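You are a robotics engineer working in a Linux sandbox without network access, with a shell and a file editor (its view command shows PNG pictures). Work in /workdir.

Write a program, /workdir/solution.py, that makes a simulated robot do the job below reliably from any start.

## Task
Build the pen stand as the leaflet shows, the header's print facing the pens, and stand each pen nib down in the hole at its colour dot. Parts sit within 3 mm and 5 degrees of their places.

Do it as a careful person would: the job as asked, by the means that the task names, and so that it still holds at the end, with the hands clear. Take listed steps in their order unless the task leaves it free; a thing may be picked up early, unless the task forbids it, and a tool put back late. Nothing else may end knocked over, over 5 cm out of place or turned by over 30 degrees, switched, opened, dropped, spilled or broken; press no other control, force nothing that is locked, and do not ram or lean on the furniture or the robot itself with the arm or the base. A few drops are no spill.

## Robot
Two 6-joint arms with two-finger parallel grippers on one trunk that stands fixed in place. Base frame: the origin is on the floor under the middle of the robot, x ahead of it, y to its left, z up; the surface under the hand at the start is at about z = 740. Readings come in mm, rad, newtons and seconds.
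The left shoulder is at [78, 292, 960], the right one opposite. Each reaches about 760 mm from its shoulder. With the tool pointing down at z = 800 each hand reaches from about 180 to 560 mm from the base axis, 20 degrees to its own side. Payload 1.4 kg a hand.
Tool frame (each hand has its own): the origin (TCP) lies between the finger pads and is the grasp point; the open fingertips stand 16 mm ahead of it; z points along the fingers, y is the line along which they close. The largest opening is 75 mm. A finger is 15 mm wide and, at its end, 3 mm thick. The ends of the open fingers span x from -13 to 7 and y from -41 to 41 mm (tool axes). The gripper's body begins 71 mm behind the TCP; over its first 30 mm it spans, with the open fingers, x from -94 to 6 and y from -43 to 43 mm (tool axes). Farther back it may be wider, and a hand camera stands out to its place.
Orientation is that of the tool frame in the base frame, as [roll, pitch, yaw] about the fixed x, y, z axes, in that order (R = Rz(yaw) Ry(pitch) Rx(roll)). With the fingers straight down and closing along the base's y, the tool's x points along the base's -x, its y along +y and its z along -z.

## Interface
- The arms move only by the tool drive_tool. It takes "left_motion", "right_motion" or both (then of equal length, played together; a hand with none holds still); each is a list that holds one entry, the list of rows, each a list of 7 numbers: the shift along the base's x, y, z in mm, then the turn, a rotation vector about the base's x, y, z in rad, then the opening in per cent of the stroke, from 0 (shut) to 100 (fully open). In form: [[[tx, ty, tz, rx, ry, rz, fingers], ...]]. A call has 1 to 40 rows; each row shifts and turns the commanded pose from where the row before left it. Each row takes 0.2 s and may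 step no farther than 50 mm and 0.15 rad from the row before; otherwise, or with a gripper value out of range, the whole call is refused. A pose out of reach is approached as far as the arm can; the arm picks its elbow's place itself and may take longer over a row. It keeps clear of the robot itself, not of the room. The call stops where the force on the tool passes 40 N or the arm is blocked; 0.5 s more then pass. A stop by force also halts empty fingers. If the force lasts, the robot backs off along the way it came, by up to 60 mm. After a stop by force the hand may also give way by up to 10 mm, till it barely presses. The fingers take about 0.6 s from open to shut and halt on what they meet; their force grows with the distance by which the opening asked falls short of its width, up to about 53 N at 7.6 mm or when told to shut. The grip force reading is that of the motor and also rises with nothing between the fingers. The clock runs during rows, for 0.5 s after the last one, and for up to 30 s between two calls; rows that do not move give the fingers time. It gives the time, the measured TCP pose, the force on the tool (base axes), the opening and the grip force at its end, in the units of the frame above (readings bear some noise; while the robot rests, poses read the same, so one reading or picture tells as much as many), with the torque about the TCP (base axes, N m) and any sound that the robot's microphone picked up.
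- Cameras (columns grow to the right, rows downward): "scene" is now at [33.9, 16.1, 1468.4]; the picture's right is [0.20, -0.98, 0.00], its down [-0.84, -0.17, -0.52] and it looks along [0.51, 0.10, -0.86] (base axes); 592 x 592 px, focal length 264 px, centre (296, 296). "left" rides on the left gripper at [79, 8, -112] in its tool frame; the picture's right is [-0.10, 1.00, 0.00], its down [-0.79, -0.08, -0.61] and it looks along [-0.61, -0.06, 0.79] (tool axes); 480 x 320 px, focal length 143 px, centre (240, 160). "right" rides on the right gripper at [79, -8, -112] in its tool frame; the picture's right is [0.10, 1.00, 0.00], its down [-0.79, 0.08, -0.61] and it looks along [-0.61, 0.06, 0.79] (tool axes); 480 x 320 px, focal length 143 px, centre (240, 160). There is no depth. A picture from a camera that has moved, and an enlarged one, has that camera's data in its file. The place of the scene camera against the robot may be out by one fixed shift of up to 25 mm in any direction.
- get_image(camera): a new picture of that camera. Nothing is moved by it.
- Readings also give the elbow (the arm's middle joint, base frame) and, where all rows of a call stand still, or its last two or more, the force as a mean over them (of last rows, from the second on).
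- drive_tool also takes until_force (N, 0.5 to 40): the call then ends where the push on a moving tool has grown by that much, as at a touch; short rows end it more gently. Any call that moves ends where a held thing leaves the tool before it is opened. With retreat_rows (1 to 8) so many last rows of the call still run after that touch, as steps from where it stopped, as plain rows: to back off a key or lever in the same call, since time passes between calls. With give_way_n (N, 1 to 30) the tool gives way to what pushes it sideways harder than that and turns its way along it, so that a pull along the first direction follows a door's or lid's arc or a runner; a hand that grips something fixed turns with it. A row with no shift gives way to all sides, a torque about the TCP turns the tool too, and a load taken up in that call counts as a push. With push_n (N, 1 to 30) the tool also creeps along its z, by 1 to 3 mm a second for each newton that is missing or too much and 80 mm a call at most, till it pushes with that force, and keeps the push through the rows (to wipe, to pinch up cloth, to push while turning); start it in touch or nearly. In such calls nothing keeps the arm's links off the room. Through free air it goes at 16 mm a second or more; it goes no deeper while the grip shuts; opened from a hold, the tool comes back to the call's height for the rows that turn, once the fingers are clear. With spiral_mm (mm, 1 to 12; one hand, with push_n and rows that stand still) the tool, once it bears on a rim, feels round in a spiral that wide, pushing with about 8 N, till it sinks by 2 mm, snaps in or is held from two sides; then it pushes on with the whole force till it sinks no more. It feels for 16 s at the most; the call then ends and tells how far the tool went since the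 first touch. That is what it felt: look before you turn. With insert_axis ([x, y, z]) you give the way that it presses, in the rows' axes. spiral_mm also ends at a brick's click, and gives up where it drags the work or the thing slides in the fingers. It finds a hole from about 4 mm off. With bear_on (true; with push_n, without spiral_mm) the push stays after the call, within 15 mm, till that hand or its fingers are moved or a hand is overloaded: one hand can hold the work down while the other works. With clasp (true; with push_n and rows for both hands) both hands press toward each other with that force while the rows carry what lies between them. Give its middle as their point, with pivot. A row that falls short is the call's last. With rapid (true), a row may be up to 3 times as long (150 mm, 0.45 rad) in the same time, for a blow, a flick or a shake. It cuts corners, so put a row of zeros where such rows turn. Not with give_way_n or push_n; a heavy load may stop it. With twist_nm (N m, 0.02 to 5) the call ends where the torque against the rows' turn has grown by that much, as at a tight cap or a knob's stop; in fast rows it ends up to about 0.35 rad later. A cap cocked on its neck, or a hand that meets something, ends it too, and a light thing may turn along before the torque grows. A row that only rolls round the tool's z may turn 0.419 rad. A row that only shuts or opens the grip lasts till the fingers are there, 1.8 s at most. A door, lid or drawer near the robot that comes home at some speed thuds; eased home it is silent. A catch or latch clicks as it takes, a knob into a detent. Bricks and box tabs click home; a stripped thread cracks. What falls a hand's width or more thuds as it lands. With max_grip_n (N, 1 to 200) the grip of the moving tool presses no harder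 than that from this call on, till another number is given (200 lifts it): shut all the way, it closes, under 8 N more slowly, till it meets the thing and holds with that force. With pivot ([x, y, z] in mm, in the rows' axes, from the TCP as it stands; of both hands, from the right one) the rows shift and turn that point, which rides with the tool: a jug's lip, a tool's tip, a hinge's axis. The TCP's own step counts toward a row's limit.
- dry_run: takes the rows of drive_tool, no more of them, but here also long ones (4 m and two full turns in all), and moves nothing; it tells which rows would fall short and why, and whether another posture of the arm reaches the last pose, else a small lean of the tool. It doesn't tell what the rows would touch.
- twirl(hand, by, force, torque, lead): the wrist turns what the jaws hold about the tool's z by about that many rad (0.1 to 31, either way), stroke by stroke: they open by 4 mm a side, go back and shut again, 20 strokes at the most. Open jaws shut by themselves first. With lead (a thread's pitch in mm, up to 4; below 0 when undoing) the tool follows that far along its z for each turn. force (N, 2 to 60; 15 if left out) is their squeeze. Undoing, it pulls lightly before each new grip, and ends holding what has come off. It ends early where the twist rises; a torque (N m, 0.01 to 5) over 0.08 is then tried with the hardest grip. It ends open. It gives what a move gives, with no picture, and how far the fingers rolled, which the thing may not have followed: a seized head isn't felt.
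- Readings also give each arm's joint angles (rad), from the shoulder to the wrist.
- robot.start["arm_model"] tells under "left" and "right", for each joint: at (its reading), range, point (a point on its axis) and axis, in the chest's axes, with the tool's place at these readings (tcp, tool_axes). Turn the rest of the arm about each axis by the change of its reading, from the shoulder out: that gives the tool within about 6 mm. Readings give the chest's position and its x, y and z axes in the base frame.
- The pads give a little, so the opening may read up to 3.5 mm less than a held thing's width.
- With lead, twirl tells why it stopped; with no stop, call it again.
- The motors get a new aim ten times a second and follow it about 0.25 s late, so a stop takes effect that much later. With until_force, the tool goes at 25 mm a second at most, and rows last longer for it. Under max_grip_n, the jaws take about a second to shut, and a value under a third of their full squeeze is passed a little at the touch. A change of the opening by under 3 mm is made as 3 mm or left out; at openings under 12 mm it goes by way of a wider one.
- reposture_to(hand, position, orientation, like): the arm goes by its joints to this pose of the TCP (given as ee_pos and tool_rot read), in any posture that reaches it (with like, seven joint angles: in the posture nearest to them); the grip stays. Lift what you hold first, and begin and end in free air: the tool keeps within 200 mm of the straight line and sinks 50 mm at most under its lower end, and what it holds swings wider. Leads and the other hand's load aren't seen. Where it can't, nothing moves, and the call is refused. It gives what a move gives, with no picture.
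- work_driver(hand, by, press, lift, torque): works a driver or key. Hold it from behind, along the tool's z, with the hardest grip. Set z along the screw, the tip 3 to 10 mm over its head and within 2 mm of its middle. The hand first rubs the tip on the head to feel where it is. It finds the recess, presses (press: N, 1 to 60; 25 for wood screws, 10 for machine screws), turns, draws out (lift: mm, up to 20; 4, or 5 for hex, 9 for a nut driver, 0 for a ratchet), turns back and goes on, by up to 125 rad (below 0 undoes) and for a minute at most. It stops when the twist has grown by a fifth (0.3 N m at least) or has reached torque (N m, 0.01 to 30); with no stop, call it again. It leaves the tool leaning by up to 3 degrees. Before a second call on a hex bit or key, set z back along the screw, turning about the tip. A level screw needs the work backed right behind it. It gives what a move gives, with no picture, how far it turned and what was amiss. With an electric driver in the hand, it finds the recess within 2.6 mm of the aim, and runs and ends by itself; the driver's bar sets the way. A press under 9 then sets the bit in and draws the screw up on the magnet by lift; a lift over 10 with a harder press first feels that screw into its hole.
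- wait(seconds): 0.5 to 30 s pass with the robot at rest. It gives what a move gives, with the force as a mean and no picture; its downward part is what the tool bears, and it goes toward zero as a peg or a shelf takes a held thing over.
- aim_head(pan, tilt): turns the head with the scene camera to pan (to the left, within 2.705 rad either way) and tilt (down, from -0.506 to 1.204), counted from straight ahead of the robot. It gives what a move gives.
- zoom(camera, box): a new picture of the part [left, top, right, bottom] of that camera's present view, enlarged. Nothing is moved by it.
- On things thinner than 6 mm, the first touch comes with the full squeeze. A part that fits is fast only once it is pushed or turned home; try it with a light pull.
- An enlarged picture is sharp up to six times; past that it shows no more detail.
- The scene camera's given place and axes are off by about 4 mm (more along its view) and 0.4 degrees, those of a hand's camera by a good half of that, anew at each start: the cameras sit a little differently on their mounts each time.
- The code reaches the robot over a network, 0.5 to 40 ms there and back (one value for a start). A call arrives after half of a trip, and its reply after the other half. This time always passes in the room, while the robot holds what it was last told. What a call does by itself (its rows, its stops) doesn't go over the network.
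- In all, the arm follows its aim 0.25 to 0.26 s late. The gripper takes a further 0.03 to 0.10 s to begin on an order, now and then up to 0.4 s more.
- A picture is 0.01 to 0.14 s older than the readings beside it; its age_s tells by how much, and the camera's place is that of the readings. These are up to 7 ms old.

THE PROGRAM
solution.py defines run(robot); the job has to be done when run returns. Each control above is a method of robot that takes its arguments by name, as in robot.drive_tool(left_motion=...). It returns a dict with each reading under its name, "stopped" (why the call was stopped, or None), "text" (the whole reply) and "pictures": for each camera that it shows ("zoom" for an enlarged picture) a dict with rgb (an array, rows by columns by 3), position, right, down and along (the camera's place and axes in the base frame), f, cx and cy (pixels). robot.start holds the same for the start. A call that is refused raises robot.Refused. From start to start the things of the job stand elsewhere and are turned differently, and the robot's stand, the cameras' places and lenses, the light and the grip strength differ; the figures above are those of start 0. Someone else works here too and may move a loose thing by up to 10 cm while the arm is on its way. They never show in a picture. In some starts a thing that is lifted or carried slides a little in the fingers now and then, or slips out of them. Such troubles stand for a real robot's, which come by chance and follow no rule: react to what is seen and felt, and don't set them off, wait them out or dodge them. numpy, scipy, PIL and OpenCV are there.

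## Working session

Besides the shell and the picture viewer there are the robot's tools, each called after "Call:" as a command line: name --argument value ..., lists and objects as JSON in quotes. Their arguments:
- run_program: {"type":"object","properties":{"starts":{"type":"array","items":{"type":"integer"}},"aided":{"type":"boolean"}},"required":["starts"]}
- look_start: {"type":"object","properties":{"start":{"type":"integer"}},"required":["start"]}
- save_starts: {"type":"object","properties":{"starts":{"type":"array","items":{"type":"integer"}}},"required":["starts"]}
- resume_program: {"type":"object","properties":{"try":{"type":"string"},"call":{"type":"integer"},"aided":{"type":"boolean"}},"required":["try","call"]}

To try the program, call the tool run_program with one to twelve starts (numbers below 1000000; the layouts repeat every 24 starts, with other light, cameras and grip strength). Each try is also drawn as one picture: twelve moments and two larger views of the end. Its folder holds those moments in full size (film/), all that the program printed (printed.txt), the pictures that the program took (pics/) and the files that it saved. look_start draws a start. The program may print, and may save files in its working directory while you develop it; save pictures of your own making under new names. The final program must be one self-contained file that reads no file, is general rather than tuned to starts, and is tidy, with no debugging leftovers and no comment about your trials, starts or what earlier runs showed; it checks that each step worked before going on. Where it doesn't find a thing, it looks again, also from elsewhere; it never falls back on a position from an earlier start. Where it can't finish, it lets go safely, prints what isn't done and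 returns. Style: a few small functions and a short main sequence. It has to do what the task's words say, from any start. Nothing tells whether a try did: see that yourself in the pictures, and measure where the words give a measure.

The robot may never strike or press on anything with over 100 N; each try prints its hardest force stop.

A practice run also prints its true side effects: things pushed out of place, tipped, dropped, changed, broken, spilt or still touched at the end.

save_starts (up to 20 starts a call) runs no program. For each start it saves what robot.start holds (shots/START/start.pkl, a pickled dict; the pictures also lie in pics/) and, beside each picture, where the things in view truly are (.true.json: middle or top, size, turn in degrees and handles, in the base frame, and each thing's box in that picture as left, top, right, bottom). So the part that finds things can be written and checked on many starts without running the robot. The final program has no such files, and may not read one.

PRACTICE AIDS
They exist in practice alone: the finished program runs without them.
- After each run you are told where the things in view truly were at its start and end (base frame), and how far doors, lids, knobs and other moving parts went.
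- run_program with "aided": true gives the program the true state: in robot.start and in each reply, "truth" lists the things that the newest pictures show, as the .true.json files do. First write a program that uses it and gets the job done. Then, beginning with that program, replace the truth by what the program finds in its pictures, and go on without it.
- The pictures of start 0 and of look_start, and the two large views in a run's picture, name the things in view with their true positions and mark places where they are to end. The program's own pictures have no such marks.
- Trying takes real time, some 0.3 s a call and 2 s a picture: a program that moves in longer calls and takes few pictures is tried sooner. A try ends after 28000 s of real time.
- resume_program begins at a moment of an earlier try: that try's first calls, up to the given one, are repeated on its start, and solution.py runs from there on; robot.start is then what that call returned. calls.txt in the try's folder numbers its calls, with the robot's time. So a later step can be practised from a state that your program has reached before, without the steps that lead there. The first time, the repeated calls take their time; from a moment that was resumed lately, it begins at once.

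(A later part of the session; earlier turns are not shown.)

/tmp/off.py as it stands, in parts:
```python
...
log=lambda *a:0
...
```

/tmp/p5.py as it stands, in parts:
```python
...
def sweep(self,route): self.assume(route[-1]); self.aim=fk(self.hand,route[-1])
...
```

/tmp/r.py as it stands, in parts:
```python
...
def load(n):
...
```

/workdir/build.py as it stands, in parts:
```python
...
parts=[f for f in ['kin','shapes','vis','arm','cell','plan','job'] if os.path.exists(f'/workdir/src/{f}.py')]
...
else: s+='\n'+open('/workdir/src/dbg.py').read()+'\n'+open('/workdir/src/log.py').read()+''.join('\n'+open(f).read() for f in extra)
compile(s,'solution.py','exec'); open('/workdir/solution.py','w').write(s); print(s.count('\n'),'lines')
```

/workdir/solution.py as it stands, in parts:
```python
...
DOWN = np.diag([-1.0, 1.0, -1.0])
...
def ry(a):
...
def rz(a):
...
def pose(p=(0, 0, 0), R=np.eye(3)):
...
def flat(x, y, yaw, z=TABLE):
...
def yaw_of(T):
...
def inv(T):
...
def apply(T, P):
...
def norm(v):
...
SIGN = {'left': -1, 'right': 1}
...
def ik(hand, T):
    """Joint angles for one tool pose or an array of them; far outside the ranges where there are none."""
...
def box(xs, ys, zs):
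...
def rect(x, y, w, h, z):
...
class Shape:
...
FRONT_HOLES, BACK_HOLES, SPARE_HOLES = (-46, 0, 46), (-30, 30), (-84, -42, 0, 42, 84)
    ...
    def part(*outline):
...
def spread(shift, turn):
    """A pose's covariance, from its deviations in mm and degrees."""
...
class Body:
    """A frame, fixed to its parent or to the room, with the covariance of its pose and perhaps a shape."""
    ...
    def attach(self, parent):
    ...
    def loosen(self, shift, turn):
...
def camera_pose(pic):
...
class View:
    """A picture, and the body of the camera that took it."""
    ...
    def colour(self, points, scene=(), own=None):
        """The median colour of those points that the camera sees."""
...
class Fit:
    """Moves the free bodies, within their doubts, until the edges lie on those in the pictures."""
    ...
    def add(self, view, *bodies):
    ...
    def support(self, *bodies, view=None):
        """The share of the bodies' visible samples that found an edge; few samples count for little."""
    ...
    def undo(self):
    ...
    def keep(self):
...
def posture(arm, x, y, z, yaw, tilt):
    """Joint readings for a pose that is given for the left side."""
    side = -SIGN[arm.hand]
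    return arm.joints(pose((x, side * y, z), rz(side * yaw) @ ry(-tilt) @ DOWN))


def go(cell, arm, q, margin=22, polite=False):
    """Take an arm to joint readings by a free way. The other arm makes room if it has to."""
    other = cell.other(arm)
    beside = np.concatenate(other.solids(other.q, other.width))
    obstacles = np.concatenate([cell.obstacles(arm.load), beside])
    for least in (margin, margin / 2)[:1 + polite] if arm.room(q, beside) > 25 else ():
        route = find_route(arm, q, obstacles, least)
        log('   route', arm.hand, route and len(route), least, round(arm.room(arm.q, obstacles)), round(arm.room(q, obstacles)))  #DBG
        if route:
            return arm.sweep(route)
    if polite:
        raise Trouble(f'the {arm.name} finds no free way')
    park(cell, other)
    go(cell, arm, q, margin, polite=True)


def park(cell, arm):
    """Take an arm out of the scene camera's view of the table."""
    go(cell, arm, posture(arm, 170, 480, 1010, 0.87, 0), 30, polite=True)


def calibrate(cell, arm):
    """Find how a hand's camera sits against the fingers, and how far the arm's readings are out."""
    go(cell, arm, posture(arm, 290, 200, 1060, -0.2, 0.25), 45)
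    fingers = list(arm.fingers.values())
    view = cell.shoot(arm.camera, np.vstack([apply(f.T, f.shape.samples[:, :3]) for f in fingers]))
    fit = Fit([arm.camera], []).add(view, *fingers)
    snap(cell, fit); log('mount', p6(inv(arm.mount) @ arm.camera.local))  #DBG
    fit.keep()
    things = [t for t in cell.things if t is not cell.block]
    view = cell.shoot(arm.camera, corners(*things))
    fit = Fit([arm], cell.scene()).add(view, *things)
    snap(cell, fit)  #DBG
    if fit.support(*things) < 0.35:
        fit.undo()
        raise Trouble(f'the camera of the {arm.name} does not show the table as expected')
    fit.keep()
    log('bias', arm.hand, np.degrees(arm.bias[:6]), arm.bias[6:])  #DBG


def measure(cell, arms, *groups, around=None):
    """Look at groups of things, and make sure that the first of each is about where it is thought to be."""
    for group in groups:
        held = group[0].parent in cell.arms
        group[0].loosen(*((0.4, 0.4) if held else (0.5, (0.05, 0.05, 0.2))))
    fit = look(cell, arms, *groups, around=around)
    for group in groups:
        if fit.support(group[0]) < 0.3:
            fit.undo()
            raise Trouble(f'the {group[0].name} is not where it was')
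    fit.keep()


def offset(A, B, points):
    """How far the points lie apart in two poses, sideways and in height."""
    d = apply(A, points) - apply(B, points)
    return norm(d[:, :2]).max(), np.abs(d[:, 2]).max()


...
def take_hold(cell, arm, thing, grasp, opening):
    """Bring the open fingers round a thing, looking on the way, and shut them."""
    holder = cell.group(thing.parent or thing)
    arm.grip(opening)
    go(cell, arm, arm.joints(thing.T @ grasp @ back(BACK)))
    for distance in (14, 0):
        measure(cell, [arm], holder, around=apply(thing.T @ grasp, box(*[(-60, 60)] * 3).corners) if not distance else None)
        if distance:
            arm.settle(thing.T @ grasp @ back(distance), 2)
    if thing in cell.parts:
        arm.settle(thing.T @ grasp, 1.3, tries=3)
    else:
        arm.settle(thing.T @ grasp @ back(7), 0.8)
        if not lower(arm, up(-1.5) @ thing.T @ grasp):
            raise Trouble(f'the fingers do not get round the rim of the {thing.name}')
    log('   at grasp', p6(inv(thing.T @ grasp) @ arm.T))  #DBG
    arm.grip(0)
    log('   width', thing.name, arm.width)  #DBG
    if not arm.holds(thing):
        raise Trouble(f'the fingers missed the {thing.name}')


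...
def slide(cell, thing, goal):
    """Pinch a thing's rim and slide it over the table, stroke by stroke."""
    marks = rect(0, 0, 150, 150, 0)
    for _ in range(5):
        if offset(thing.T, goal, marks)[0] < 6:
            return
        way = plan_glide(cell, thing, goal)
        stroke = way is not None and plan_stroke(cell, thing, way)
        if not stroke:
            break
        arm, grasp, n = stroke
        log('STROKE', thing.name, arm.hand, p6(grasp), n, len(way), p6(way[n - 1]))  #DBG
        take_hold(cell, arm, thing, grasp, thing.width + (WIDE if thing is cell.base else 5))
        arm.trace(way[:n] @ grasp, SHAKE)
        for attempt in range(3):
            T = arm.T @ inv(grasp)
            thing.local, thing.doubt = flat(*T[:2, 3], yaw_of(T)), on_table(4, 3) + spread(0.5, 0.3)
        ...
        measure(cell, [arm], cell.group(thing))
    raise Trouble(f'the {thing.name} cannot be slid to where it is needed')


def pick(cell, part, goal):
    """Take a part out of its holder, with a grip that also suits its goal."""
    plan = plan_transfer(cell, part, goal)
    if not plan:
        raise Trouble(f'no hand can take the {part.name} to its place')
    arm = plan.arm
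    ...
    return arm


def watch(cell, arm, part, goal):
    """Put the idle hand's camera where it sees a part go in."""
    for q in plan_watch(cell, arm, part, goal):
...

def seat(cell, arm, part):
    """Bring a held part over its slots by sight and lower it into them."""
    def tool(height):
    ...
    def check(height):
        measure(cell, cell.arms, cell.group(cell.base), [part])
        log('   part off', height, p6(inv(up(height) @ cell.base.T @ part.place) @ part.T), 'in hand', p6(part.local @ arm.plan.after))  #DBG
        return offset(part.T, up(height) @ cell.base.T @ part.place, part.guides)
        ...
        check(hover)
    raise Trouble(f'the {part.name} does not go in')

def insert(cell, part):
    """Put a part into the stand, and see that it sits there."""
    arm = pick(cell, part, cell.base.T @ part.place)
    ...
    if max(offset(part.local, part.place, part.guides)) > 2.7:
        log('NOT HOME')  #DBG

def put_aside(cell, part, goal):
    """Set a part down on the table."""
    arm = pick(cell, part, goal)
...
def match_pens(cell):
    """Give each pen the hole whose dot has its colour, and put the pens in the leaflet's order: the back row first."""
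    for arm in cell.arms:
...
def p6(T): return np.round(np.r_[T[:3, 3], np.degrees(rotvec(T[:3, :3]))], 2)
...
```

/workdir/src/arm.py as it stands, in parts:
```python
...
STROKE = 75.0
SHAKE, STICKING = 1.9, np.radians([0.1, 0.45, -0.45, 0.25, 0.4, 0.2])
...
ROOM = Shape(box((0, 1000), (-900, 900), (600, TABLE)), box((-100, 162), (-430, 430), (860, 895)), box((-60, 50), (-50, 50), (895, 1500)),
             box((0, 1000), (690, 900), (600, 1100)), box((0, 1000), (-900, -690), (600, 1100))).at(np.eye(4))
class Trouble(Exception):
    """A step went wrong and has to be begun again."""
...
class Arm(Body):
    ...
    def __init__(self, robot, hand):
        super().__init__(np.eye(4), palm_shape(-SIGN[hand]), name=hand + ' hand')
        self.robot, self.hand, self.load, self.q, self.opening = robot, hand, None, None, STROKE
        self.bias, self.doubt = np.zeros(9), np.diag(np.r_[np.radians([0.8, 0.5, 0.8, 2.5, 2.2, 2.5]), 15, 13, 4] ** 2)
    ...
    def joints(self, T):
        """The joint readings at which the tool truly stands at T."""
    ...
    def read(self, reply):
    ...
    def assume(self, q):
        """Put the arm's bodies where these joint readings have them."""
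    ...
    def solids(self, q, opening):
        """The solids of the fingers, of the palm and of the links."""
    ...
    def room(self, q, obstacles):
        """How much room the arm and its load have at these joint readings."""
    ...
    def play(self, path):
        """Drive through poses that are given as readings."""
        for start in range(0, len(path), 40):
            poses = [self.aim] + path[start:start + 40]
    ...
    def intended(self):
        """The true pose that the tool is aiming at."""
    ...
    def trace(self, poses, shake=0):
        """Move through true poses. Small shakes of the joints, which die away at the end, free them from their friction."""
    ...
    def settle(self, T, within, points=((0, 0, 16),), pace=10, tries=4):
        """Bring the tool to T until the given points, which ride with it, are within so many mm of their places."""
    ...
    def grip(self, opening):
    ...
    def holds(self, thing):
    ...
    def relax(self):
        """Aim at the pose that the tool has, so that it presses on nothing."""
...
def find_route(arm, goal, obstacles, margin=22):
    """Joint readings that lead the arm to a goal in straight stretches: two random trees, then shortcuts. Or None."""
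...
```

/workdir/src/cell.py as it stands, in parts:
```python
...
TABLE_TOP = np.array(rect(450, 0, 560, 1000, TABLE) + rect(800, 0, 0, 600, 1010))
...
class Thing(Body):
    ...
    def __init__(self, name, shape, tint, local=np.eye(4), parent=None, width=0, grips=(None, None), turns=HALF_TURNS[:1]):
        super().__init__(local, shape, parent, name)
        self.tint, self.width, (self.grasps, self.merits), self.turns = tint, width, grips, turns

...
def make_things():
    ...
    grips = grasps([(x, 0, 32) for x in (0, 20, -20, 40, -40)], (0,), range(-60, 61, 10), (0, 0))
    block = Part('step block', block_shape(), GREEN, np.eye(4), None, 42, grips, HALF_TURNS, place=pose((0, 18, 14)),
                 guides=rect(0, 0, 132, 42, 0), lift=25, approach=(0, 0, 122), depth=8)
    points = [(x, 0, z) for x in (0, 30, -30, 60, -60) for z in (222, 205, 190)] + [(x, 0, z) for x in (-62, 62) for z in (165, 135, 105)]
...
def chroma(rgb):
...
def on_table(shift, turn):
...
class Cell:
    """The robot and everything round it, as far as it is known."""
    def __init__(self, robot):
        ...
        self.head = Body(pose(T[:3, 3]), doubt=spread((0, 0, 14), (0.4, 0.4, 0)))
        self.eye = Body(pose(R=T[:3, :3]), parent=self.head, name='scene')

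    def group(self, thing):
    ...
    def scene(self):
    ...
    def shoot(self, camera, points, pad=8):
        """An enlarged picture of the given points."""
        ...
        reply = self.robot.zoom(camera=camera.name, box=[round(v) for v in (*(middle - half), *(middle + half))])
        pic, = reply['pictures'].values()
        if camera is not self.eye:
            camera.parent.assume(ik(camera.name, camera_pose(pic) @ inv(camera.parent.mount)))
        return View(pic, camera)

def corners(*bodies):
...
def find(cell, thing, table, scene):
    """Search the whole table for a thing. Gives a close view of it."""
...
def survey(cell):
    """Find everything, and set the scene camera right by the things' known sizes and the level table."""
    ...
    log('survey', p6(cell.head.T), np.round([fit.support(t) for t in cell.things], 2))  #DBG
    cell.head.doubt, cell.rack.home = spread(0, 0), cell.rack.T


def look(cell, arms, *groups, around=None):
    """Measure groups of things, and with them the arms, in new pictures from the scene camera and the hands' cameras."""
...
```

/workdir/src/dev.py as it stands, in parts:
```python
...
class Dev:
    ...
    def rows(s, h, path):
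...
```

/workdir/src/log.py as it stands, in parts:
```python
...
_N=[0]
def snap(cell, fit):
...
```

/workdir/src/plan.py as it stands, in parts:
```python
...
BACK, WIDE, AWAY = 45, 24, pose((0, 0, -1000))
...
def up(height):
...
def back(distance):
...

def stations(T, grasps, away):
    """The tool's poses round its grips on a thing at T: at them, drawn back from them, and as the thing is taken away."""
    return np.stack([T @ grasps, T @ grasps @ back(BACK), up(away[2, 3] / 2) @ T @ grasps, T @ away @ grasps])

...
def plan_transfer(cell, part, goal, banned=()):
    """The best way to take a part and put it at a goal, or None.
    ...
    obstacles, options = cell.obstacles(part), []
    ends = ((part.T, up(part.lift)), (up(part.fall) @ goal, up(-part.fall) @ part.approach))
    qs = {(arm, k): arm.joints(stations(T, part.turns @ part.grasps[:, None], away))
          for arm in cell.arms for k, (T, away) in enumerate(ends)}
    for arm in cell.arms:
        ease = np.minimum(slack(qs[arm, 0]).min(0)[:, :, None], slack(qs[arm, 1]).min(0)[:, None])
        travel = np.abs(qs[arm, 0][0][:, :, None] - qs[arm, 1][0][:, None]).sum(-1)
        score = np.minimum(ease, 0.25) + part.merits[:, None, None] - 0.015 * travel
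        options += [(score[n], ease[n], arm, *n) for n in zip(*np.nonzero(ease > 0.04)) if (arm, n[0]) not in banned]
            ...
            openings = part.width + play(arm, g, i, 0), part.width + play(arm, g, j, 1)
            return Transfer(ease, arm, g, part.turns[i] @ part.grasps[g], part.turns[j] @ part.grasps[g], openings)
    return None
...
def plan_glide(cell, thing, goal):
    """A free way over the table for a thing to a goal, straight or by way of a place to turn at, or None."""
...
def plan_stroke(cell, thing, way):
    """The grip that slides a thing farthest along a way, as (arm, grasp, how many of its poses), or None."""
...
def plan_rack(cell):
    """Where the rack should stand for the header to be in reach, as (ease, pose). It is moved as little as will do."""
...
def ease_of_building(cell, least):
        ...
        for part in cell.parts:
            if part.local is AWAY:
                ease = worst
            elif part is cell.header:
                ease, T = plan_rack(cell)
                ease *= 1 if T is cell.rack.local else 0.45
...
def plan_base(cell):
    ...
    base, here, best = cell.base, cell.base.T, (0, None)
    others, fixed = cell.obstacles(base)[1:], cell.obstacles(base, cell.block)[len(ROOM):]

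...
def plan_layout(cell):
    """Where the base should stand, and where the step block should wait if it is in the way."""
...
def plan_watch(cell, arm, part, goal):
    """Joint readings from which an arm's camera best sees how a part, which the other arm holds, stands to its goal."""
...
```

```bash
cd /workdir; cp -r src /tmp/src_v1
python3 - <<'E'
import re
def sub(f,a,b,n=1):
    s=open(f).read(); assert a in s,(f,a); open(f,'w').write(s.replace(a,b) if n==0 else s.replace(a,b,n))
sub('src/cell.py',"""        pic, = reply['pictures'].values()
        if camera is not self.eye:
            camera.parent.assume(ik(camera.name, camera_pose(pic) @ inv(camera.parent.mount)))
        return View(pic, camera)""","""        return View(reply['pictures']['zoom'], camera)""")
sub('src/cell.py',"place=pose((0, 18, 14)),","place=pose((0, 18, 16)),")
sub('src/cell.py',"approach=(0, 0, 122), depth=8)","approach=(0, 0, 120), depth=6)")
sub('src/arm.py','''        """Drive through poses that are given as readings."""
''','''        """Drive through poses that are given as readings, and come to rest."""
        path = path + path[-1:] * 2
''')
E
cat > src/job.py <<'E'


# ---------------------------------------------------------------- moving and measuring

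def posture(arm, x, y, z, yaw, tilt):
    """Joint readings for a pose that is given for the left side."""
    side = -SIGN[arm.hand]
    return arm.joints(pose((x, side * y, z), rz(side * yaw) @ ry(-tilt) @ DOWN))


def go(cell, arm, q, margin=22, polite=False):
    """Take an arm to joint readings by a free way. The other arm makes room if it has to."""
    other = cell.other(arm)
    beside = np.concatenate([*other.solids(other.q, other.width)])
    obstacles = np.concatenate([cell.obstacles(arm.load), beside])
    for least in (margin, margin / 2)[:1 + polite] if arm.room(q, beside) > 25 else ():
        route = find_route(arm, q, obstacles, least)
        log('   route', arm.hand, route and len(route), least, round(arm.room(arm.q, obstacles)), round(arm.room(q, obstacles)))  #DBG
        if route:
            return arm.sweep(route)
    if polite:
        raise Trouble(f'the {arm.name} finds no free way')
    park(cell, other)
    go(cell, arm, q, margin, polite=True)


def park(cell, arm):
    """Take an arm out of the scene camera's view of the table."""
    q = posture(arm, 170, 480, 1010, 0.87, 0)
    if np.abs(q - arm.q).max() > 0.1:
        go(cell, arm, q, 30, polite=True)


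def calibrate(cell, arm):
    """Find how a hand's camera sits against the fingers, and how far the arm's readings are out."""
    go(cell, arm, posture(arm, 290, 200, 1060, -0.2, 0.25), 45)
    fingers = list(arm.fingers.values())
    view = cell.shoot(arm.camera, np.vstack([apply(f.T, f.shape.samples[:, :3]) for f in fingers]))
    fit = Fit([arm.camera], []).add(view, *fingers)
    snap(cell, fit); log('mount', p6(inv(arm.mount) @ arm.camera.local))  #DBG
    fit.keep()
    things = [t for t in cell.things if t is not cell.block]
    view = cell.shoot(arm.camera, corners(*things))
    fit = Fit([arm], cell.scene()).add(view, *things)
    snap(cell, fit)  #DBG
    if fit.support(*things) < 0.35:
        fit.undo()
        raise Trouble(f'the camera of the {arm.name} does not show the table as expected')
    fit.keep()
    arm.calibrated = True
    log('bias', arm.hand, np.degrees(arm.bias[:6]), arm.bias[6:])  #DBG


def measure(cell, arms, *groups, around=None):
    """Look at groups of things, and make sure that the first of each is about where it is thought to be."""
    for group in groups:
        held = group[0].parent in cell.arms
        group[0].loosen(*((0.4, 0.4) if held else (0.5, (0.05, 0.05, 0.2))))
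    fit = look(cell, arms, *groups, around=around)
    for group in groups:
        if fit.support(group[0]) < 0.3:
            fit.undo()
            group[0].lost = group[0].parent not in cell.arms
            raise Trouble(f'the {group[0].name} is not where it was')
    fit.keep()


def offset(A, B, points):
    """How far the points lie apart in two poses, sideways and in height."""
    d = apply(A, points) - apply(B, points)
    return norm(d[:, :2]).max(), np.abs(d[:, 2]).max()


def lower(arm, T):
    """Lower the tool to T; where it meets a rim it lifts and tries again a little to the side. Tells whether it got there."""
    for shift in ((0, 0, 0), (0, 1.5, 0), (0, -1.5, 0), (1.5, 0, 0), (-1.5, 0, 0)):
        if any(shift):
            arm.trace([up(7) @ T, up(7) @ T @ pose(shift), up(6) @ T @ pose(shift)], SHAKE)
        arm.slide(T @ pose(shift), 3, SHAKE)
        log('    lower', shift, p6(inv(T) @ arm.T), round(arm.T[2, 3] - T[2, 3], 1))  #DBG
        if arm.T[2, 3] - T[2, 3] < 2.5:
            return True
    return False


def take_hold(cell, arm, thing, grasp, opening):
    """Bring the open fingers round a thing, looking on the way, and shut them."""
    holder = cell.group(thing.parent or thing)
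    arm.grip(opening)
    go(cell, arm, arm.joints(thing.T @ grasp @ back(BACK)))
    for distance in (14, 0):
        measure(cell, [arm], holder, around=apply(thing.T @ grasp, box(*[(-60, 60)] * 3).corners) if not distance else None)
        if distance:
            arm.settle(thing.T @ grasp @ back(distance), 2)
    if thing in cell.parts:
        arm.settle(thing.T @ grasp, 1.3, tries=3)
    else:
        arm.settle(thing.T @ grasp @ back(7), 0.8)
        if not lower(arm, up(-1.5) @ thing.T @ grasp):
            raise Trouble(f'the fingers do not get round the rim of the {thing.name}')
    log('   at grasp', p6(inv(thing.T @ grasp) @ arm.T))  #DBG
    arm.grip(0)
    log('   width', thing.name, arm.width)  #DBG
    if not arm.holds(thing):
        arm.grip(opening)
        raise Trouble(f'the fingers missed the {thing.name}')


def let_go(arm, opening):
    arm.relax()
    arm.grip(opening)
    arm.load = None
    arm.slide(arm.T @ back(BACK), 7, SHAKE)


# ---------------------------------------------------------------- the steps of the job

def slide(cell, thing, goal):
    """Pinch a thing's rim and slide it over the table, stroke by stroke."""
    marks = rect(0, 0, 150, 150, 0)
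    for _ in range(5):
        if offset(thing.T, goal, marks)[0] < 6:
            return
        way = plan_glide(cell, thing, goal)
        stroke = way is not None and plan_stroke(cell, thing, way)
        if not stroke:
            break
        arm, grasp, n = stroke
        log('STROKE', thing.name, arm.hand, p6(grasp), n, len(way), p6(way[n - 1]))  #DBG
        take_hold(cell, arm, thing, grasp, thing.width + (WIDE if thing is cell.base else 5))
        arm.trace(way[:n] @ grasp, SHAKE)
        for attempt in range(3):
            T = arm.T @ inv(grasp)
            thing.local, thing.doubt = flat(*T[:2, 3], yaw_of(T)), on_table(4, 3) + spread(0.5, 0.3)
            measure(cell, [arm], cell.group(thing))
            log('   slid', p6(inv(way[n - 1]) @ thing.T))  #DBG
            if attempt == 2 or n < len(way) or offset(thing.T, goal, marks)[0] < 3:
                break
            arm.slide(flat(*goal[:2, 3], yaw_of(goal)) @ inv(flat(*thing.T[:2, 3], yaw_of(thing.T))) @ arm.intended(), 4, SHAKE)
        let_go(arm, thing.width + (WIDE if thing is cell.base else 5))
        thing.local, thing.doubt = flat(*thing.T[:2, 3], yaw_of(thing.T)), on_table(2, 1)
        measure(cell, [arm], cell.group(thing))
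    raise Trouble(f'the {thing.name} cannot be slid to where it is needed')


def pick(cell, part, goal):
    """Take a part out of its holder, with a grip that also suits its goal."""
    plan = plan_transfer(cell, part, goal)
    if not plan:
        raise Trouble(f'no hand can take the {part.name} to its place')
    arm = plan.arm
    log('PICK', part.name, arm.hand, round(plan.ease, 2), p6(plan.before), plan.openings)  #DBG
    if not arm.load:
        take_hold(cell, arm, part, plan.before, plan.openings[0])
        part.parent, part.local, arm.load, arm.plan = arm, inv(plan.after), part, plan
        part.doubt = spread(2, (2, 2, 0) if part in cell.pens else 2)
        arm.settle(up(part.lift) @ arm.T, 4, pace=5, tries=2)
    return arm


def watch(cell, arm, part, goal):
    """Put the idle hand's camera where it sees a part go in."""
    for q in plan_watch(cell, arm, part, goal):
        with contextlib.suppress(Trouble):
            return q is arm.q or go(cell, arm, q, polite=True)


def seat(cell, arm, part):
    """Bring a held part over its slots by sight and lower it into them."""
    def tool(height):
        return up(height) @ cell.base.T @ part.place @ inv(part.local)

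    def check(height):
        measure(cell, cell.arms, cell.group(cell.base), [part])
        log('   part off', height, p6(inv(up(height) @ cell.base.T @ part.place) @ part.T), 'in hand', p6(part.local @ arm.plan.after))  #DBG
        return offset(part.T, up(height) @ cell.base.T @ part.place, part.guides)

    hover = part.depth + 4
    check(part.approach[2, 3])
    for attempt in range(3):
        for n in range(4):
            arm.settle(tool(hover + 3 * (n == 0)), 1.2 if n == 0 else 0.6, apply(part.local, part.guides), pace=5, tries=3)
            if check(hover)[0] < 0.7 and n:
                break
        if all(lower(arm, tool(height)) for height in np.linspace(part.depth - 5, part.fall, 1 + part.depth // 30)):
            arm.slide(tool(part.fall - 2), 3, SHAKE)
            aside, above = check(0)
            if aside < 2.5 and above < part.fall + 2:
                return
        arm.slide(tool(hover + 3), 4, SHAKE)
        part.loosen(2, (2, 2, 0) if part in cell.pens else 2)
        check(hover)
    raise Trouble(f'the {part.name} does not go in')


def insert(cell, part):
    """Put a part into the stand, and see that it sits there."""
    arm = pick(cell, part, cell.base.T @ part.place)
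    measure(cell, [arm], [part])
    log('   in hand', p6(part.local @ arm.plan.after), arm.width)  #DBG
    go(cell, arm, arm.joints(cell.base.T @ part.place @ part.approach @ inv(part.local)))
    watch(cell, cell.other(arm), part, cell.base.T @ part.place)
    part.loosen(1.5, (1.5, 1.5, 0) if part in cell.pens else 1.5)
    seat(cell, arm, part)
    part.attach(cell.base)
    let_go(arm, arm.plan.openings[1])
    part.local, part.doubt = part.place, spread((0.7, 0.7, 2), (1.5, 1.5, 0 if part in cell.pens else 0.5))
    measure(cell, cell.arms, cell.group(cell.base))
    log('SEATED', part.name, p6(inv(part.place) @ part.local))  #DBG
    if max(offset(part.local, part.place, part.guides)) > 2.7:
        log('NOT HOME')  #DBG


def put_aside(cell, part, goal):
    """Set a part down on the table."""
    arm = pick(cell, part, goal)
    go(cell, arm, arm.joints(up(part.lift) @ goal @ inv(part.local)))
    measure(cell, [arm], [part])
    arm.settle(up(8) @ goal @ inv(part.local), 2)
    arm.slide(up(-2) @ goal @ inv(part.local), 3, SHAKE)
    part.parent, part.local, part.doubt = None, goal, on_table(3, 2)
    let_go(arm, arm.plan.openings[1])
    measure(cell, [arm], [part])


def match_pens(cell):
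    """Give each pen the hole whose dot has its colour, and put the pens in the leaflet's order: the back row first."""
    for arm in cell.arms:
        park(cell, arm)
    spots = [(cell.header, (x, -1.5, 115), 5) for x in BACK_HOLES] + [(cell.base, (x, -70, 11), 3) for x in FRONT_HOLES]
    spots = [apply(thing.T, np.add(p, [r * np.array([np.cos(a), 0, np.sin(a)]) for a in range(12)])) for thing, p, r in spots]
    caps = [apply(pen.T, [(0, 0, z) for z in range(124, 143, 2)]) for pen in cell.pens]
    dots, tints = ([view.colour(points) for view in [cell.shoot(cell.eye, np.vstack(sets))] for points in sets] for sets in (spots, caps))
    log('dots', np.round(dots).tolist(), 'caps', np.round(tints).tolist())  #DBG
    cost = norm(np.array([chroma(c) for c in dots])[:, None] - [chroma(c) for c in tints])
    order, holes = linear_sum_assignment(cost)[1], [(pen.place, pen.depth) for pen in cell.pens]
    log('order', order, cost.round(2).tolist())  #DBG
    cell.parts[6:] = cell.pens = [cell.pens[k] for k in order]
    for pen, k, hole in zip(cell.pens, order, holes):
        pen.tint, (pen.place, pen.depth) = tints[k], hole


def arrange(cell):
    """Slide the base to where the arms can do all that is left."""
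    spot, wait = plan_layout(cell)
    if wait is not None:
        put_aside(cell, cell.block, wait)
    slide(cell, cell.base, spot)


def withdraw(cell, arm):
    """Bring a hand out from among the things, with its load if it still has one."""
    arm.relax()
    if arm.load and not arm.holds(arm.load):
        arm.load.parent, arm.load.local, arm.load.lost, arm.load = None, AWAY, True, None
    if not arm.load and not arm.opening:
        arm.grip(arm.width + 8)
    if arm.room(arm.q, cell.obstacles(arm.load)) < 8:
        with contextlib.suppress(Trouble):
            arm.slide(up(25) @ arm.T if arm.load else arm.T @ back(30), 6, SHAKE)


def build(cell):
    """Do what is left of the job, in the leaflet's order."""
    for step in (withdraw, park) if cell.surveyed else (park,):
        for arm in cell.arms:
            step(cell, arm)
    review(cell) if cell.surveyed else survey(cell)
    for arm in cell.arms:
        if not arm.calibrated:
            calibrate(cell, arm)
    if cell.block.parent is not cell.base:
        arrange(cell)
    while todo := [part for part in cell.parts if part.parent is not cell.base]:
        checkpoint(cell)  #DBG
        if todo[0] is cell.header and cell.header.parent is cell.rack:
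            slide(cell, cell.rack, plan_rack(cell)[1])
        if todo[0].tint is None:
            match_pens(cell)
        else:
            insert(cell, todo[0])
    for arm in cell.arms:
        park(cell, arm)


def run(robot):
    robot = Counting(robot)  #DBG
    cell = Cell(robot)
    restore(cell)  #DBG
    for _ in range(4):
        try:
            return build(cell)
        except (Trouble, robot.Refused) as trouble:
            print(f'Taking stock, as {trouble}.')
            log('TROUBLE', trouble, 'call', robot.n)  #DBG
    print('Not done:', ', '.join(part.name for part in cell.parts if part.parent is not cell.base))
E
cat >> src/log.py <<'E'
RESUME=None
class Counting:
    def __init__(s,r):
        s.r,s.n,s.Refused,s.start,s.t=r,0,r.Refused,r.start,0
        if RESUME:
            s.state=pickle.loads(__import__('base64').b64decode(RESUME)); s.n=s.state['n']; s.start=s.state['start']; _N[0]=s.state['N']
    def __getattr__(s,k):
        f=getattr(s.r,k)
        def g(**kw):
            out=f(**kw); s.n+=1; s.t=out.get('time',s.t); return out
        return g
def _bodies(cell): return cell.things+cell.arms+[a.camera for a in cell.arms]+[cell.head]
_KEYS=('local','doubt','bias','aim','trim','q','width','opening','home','lost','calibrated','reading','mount','tint')
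def checkpoint(cell):
    B=_bodies(cell); idx=lambda b: None if b is None else [i for i,x in enumerate(B) if x is b][0]
    st=cell.robot.start; st={k:v for k,v in st.items() if k!='truth'}; st['pictures']={c:dict(p,rgb=np.zeros_like(p['rgb'])) for c,p in st['pictures'].items()}
    S=dict(n=cell.robot.n,N=_N[0],start=st,order=[idx(p) for p in cell.pens],
           bodies=[dict({k:getattr(b,k) for k in _KEYS if hasattr(b,k) and not (k=='width' and b not in cell.arms)},parent=idx(b.parent)) for b in B])
    pickle.dump(S,open('ck%04d.pkl'%cell.robot.n,'wb')); log('CHECKPOINT',cell.robot.n,'t',cell.robot.t)
def restore(cell):
    if not RESUME: return
    S=cell.robot.state; B=_bodies(cell)
    for b,d in zip(B,S['bodies']):
        for k,v in d.items(): setattr(b,k,(None if v is None else B[v]) if k=='parent' else v)
    holes=[(p.place,p.depth) for p in cell.pens]
    cell.parts[6:]=cell.pens=[B[i] for i in S['order']]
    for p,h in zip(cell.pens,holes): p.place,p.depth=h
    for a in cell.arms: a.assume(a.q)
    cell.surveyed=True
E
python3 - <<'E'
def sub(f,a,b,n=1):
    s=open(f).read(); assert a in s,(f,a); open(f,'w').write(s.replace(a,b) if n==0 else s.replace(a,b,n))
sub('src/arm.py',"self.robot, self.hand, self.load, self.q, self.opening = robot, hand, None, None, STROKE","self.robot, self.hand, self.load, self.q, self.opening, self.calibrated = robot, hand, None, None, STROKE, False")
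sub('src/cell.py',"self.tint, self.width, (self.grasps, self.merits), self.turns = tint, width, grips, turns","self.tint, self.width, (self.grasps, self.merits), self.turns, self.lost = tint, width, grips, turns, False")
sub('src/cell.py',"        self.eye = Body(pose(R=T[:3, :3]), parent=self.head, name='scene')\n","        self.eye, self.surveyed = Body(pose(R=T[:3, :3]), parent=self.head, name='scene'), False\n")
sub('src/cell.py',"    cell.head.doubt, cell.rack.home = spread(0, 0), cell.rack.T\n",'''    cell.head.doubt, cell.rack.home, cell.surveyed = spread(0, 0), cell.rack.T, True


def review(cell):
    """See that the things on the table are where they are thought to be, and search for those that are not."""
    table = cell.shoot(cell.eye, TABLE_TOP)
    for thing in cell.things:
        if thing.parent is None and not thing.lost:
            fit = Fit([thing], cell.scene()).add(table, *cell.group(thing))
            hits = np.concatenate([e.hits for e in fit.sets])
            log('   review', thing.name, len(hits), round(fit.support(*cell.group(thing)), 2))  #DBG
            thing.lost = len(hits) > 30 and hits.mean() < 0.4
            fit.undo()
    for thing in cell.things:
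        if thing.lost:
            find(cell, thing, table, [b for b in cell.scene() if b not in cell.group(thing) and not getattr(b, 'lost', False)])
            thing.lost, thing.doubt = False, on_table(2, 1.5)
''')
# planning with seated and held parts
sub('src/plan.py','''def stations(T, grasps, away):
    """The tool's poses round its grips on a thing at T: at them, drawn back from them, and as the thing is taken away."""
    return np.stack([T @ grasps, T @ grasps @ back(BACK), up(away[2, 3] / 2) @ T @ grasps, T @ away @ grasps])''',
'''def stations(T, grasps, far):
    """The tool's poses round its grips on a thing at T: at them, drawn back from them, and as the thing is lifted to far."""
    return np.stack([T @ grasps, T @ grasps @ back(BACK), up((far - T)[..., 2, 3].mean() / 2) @ T @ grasps, far @ grasps])''')
sub('src/plan.py','''    ends = ((part.T, up(part.lift)), (up(part.fall) @ goal, up(-part.fall) @ part.approach))
    qs = {(arm, k): arm.joints(stations(T, part.turns @ part.grasps[:, None], away))
          for arm in cell.arms for k, (T, away) in enumerate(ends)}
    for arm in cell.arms:
''','''    ends = [(part.T, up(part.lift) @ part.T), (up(part.fall) @ goal, goal @ part.approach)]
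    arms, grasps, merits = [arm for arm in cell.arms if not arm.load], part.grasps, part.merits
    if part.parent in cell.arms:
        arms, grasps, merits, ends[0] = [part.parent], inv(part.local)[None], np.zeros(1), ends[1]
    qs = {(arm, k): arm.joints(stations(T, part.turns @ grasps[:, None], far)) for arm in arms for k, (T, far) in enumerate(ends)}
    for arm in arms:
''')
sub('src/plan.py',"score = np.minimum(ease, 0.25) + part.merits[:, None, None] - 0.015 * travel","score = np.minimum(ease, 0.25) + merits[:, None, None] - 0.015 * travel")
sub('src/plan.py',"part.turns[i] @ part.grasps[g], part.turns[j] @ part.grasps[g], openings)","part.turns[i] @ grasps[g], part.turns[j] @ grasps[g], openings)")
sub('src/plan.py',"""    for arm in cell.arms:
        qs = arm.joints(stations(way[:, None], thing.grasps, up(30)))""","""    for arm in [arm for arm in cell.arms if not arm.load]:
        qs = arm.joints(stations(way[:, None], thing.grasps, up(30) @ way[:, None]))""")
sub('src/plan.py',"            if part.local is AWAY:\n","            if part.parent is cell.base:\n                continue\n            if part.local is AWAY:\n")
sub('src/plan.py',"            elif part is cell.header:\n","            elif part is cell.header and part.parent is cell.rack:\n")
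sub('src/plan.py',"cell.obstacles(base)[1:], cell.obstacles(base, cell.block)[len(ROOM):]","cell.obstacles(*cell.group(base))[1:], cell.obstacles(*cell.group(base), cell.block)[len(ROOM):]")
E
cat > resume.py <<'E'
import sys,base64,zlib,re
# python3 resume.py runs/017_start1/ck0123.pkl : embed a checkpoint in the dev solution.py
s=open('/workdir/solution.py').read()
b=base64.b64encode(zlib.compress(open(sys.argv[1],'rb').read())).decode()
s=s.replace('RESUME=None','RESUME=%r'%b).replace("__import__('base64').b64decode(RESUME)","__import__('zlib').decompress(__import__('base64').b64decode(RESUME))")
open('/workdir/solution.py','w').write(s)
E
python3 build.py; cat /tmp/off.py; cat /tmp/p5.py | head -40
```

```text
1548 lines
import sys
for f in ('kin','shapes','vis','arm','cell','plan','dbg'): exec(open(f'/workdir/src/{f}.py').read())
log=lambda *a:0
class Fake:
    def __init__(s,st): s.start=pickle.load(open(f'/workdir/shots/{st}/start.pkl','rb'))
LEAF=pickle.load(open('/workdir/leaf.pkl','rb')) if __import__('os').path.exists('/workdir/leaf.pkl') else None
def world(st):
    c=Cell(Fake(st))
    for th,n in ((c.base,'stand base'),(c.rack,'slotted'),(c.rest,'plate rest'),(c.tray,'pen block'),(c.block,'step block')): th.local=true_pose(st,n)
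    if LEAF: c.leaflet.local=LEAF[st]
    c.rack.home=c.rack.T
    return c
def gs(G): return '(%d,%d,%d t%d)'%(*G[:3,3],np.degrees(np.arccos(-G[2,2])))
# dry simulation of all routes and viewpoints
exec(open('/tmp/off.py').read()); exec(open('/workdir/src/job.py').read())
def sweep(self,route): self.assume(route[-1]); self.aim=fk(self.hand,route[-1])
Arm.sweep=sweep
def setw(a,w): a.width=min(w,75); a.assume(a.q)
for st in map(int,sys.argv[1:]):
    L=[]; log=lambda *a:L.append(a)
    c=world(st); T,W=plan_layout(c); t0=time.time()
    for a in c.arms: a.assume(posture(a,290,200,1060,-.2,.25))
    if W is not None: c.block.local=W
    c.base.local=T; s=''
    for p in c.parts:
        if p is c.header: c.rack.local=plan_rack(c)[1]
        goal=c.base.T@p.place; pl=plan_transfer(c,p,goal); a=pl.arm; L.clear(); t=time.time()
        try:
            setw(a,pl.openings[0]); go(c,a,a.joints(p.T@pl.before@back(BACK)))
            setw(a,p.width); a.assume(a.joints(up(p.lift)@p.T@pl.before)); p.parent,p.local,a.load=a,inv(pl.after),p
            go(c,a,a.joints(goal@p.approach@pl.after)); watch(c,c.other(a),p,goal)
        except Trouble as e: s+=' TROUBLE'
        s+=' | %s %s %.0fs'%(p.name[:3],' '.join('%s%s%s'%(l[1][0],l[2],'' if l[3]>=22 else '*') if 'route' in l[0] else 'w%d:%.2f'%(l[1],l[2][0]) for l in L),time.time()-t)
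        p.parent,p.local,a.load=c.base,p.place,None; setw(a,pl.openings[1]); a.assume(a.joints(goal@pl.after@back(BACK)))
    print(st,'%.0fs'%(time.time()-t0),s,flush=True)
```

```bash
cd /workdir; python3 /tmp/p5.py 1 17
```

```text
1 11s  | rig l1 l2 w7:0.34 r1 1s | lef l3 l3 w9:0.36 r1 1s | ste r1 l2 l2 w7:0.23 r1 1s | hea l3 r2 r4 w15:0.36 l1 1s | fro r1 r3 w3:0.19 l1 1s | bac r2 r2 w31:0.20 l3 2s | pen r2 l2 r3 w11:0.28 l1 1s | pen r3 r4 w9:0.28 1s | pen r3 r3 w12:0.28 1s | pen r3 r2 w8:0.26 1s | pen r3 r2 w6:0.27 1s
17 12s  | rig l1 r2 r2 w7:0.33 l4 2s | lef l3 r2 l3 w7:0.36 r1 1s | ste r1 l2 r2 w6:0.25 l2 1s | hea l2 r3 r2 w15:0.39 l1 1s | fro r3 l1 r3 w2:0.20 l1 1s | bac r2 r3 w28:0.23 l2 1s | pen r2 l1 r2 w8:0.31 l1 1s | pen r4 r2 w7:0.28 1s | pen r2 r2 w10:0.31 l1 1s | pen r3 r3 w10:0.26 1s | pen r3 r4 w8:0.31 1s
```

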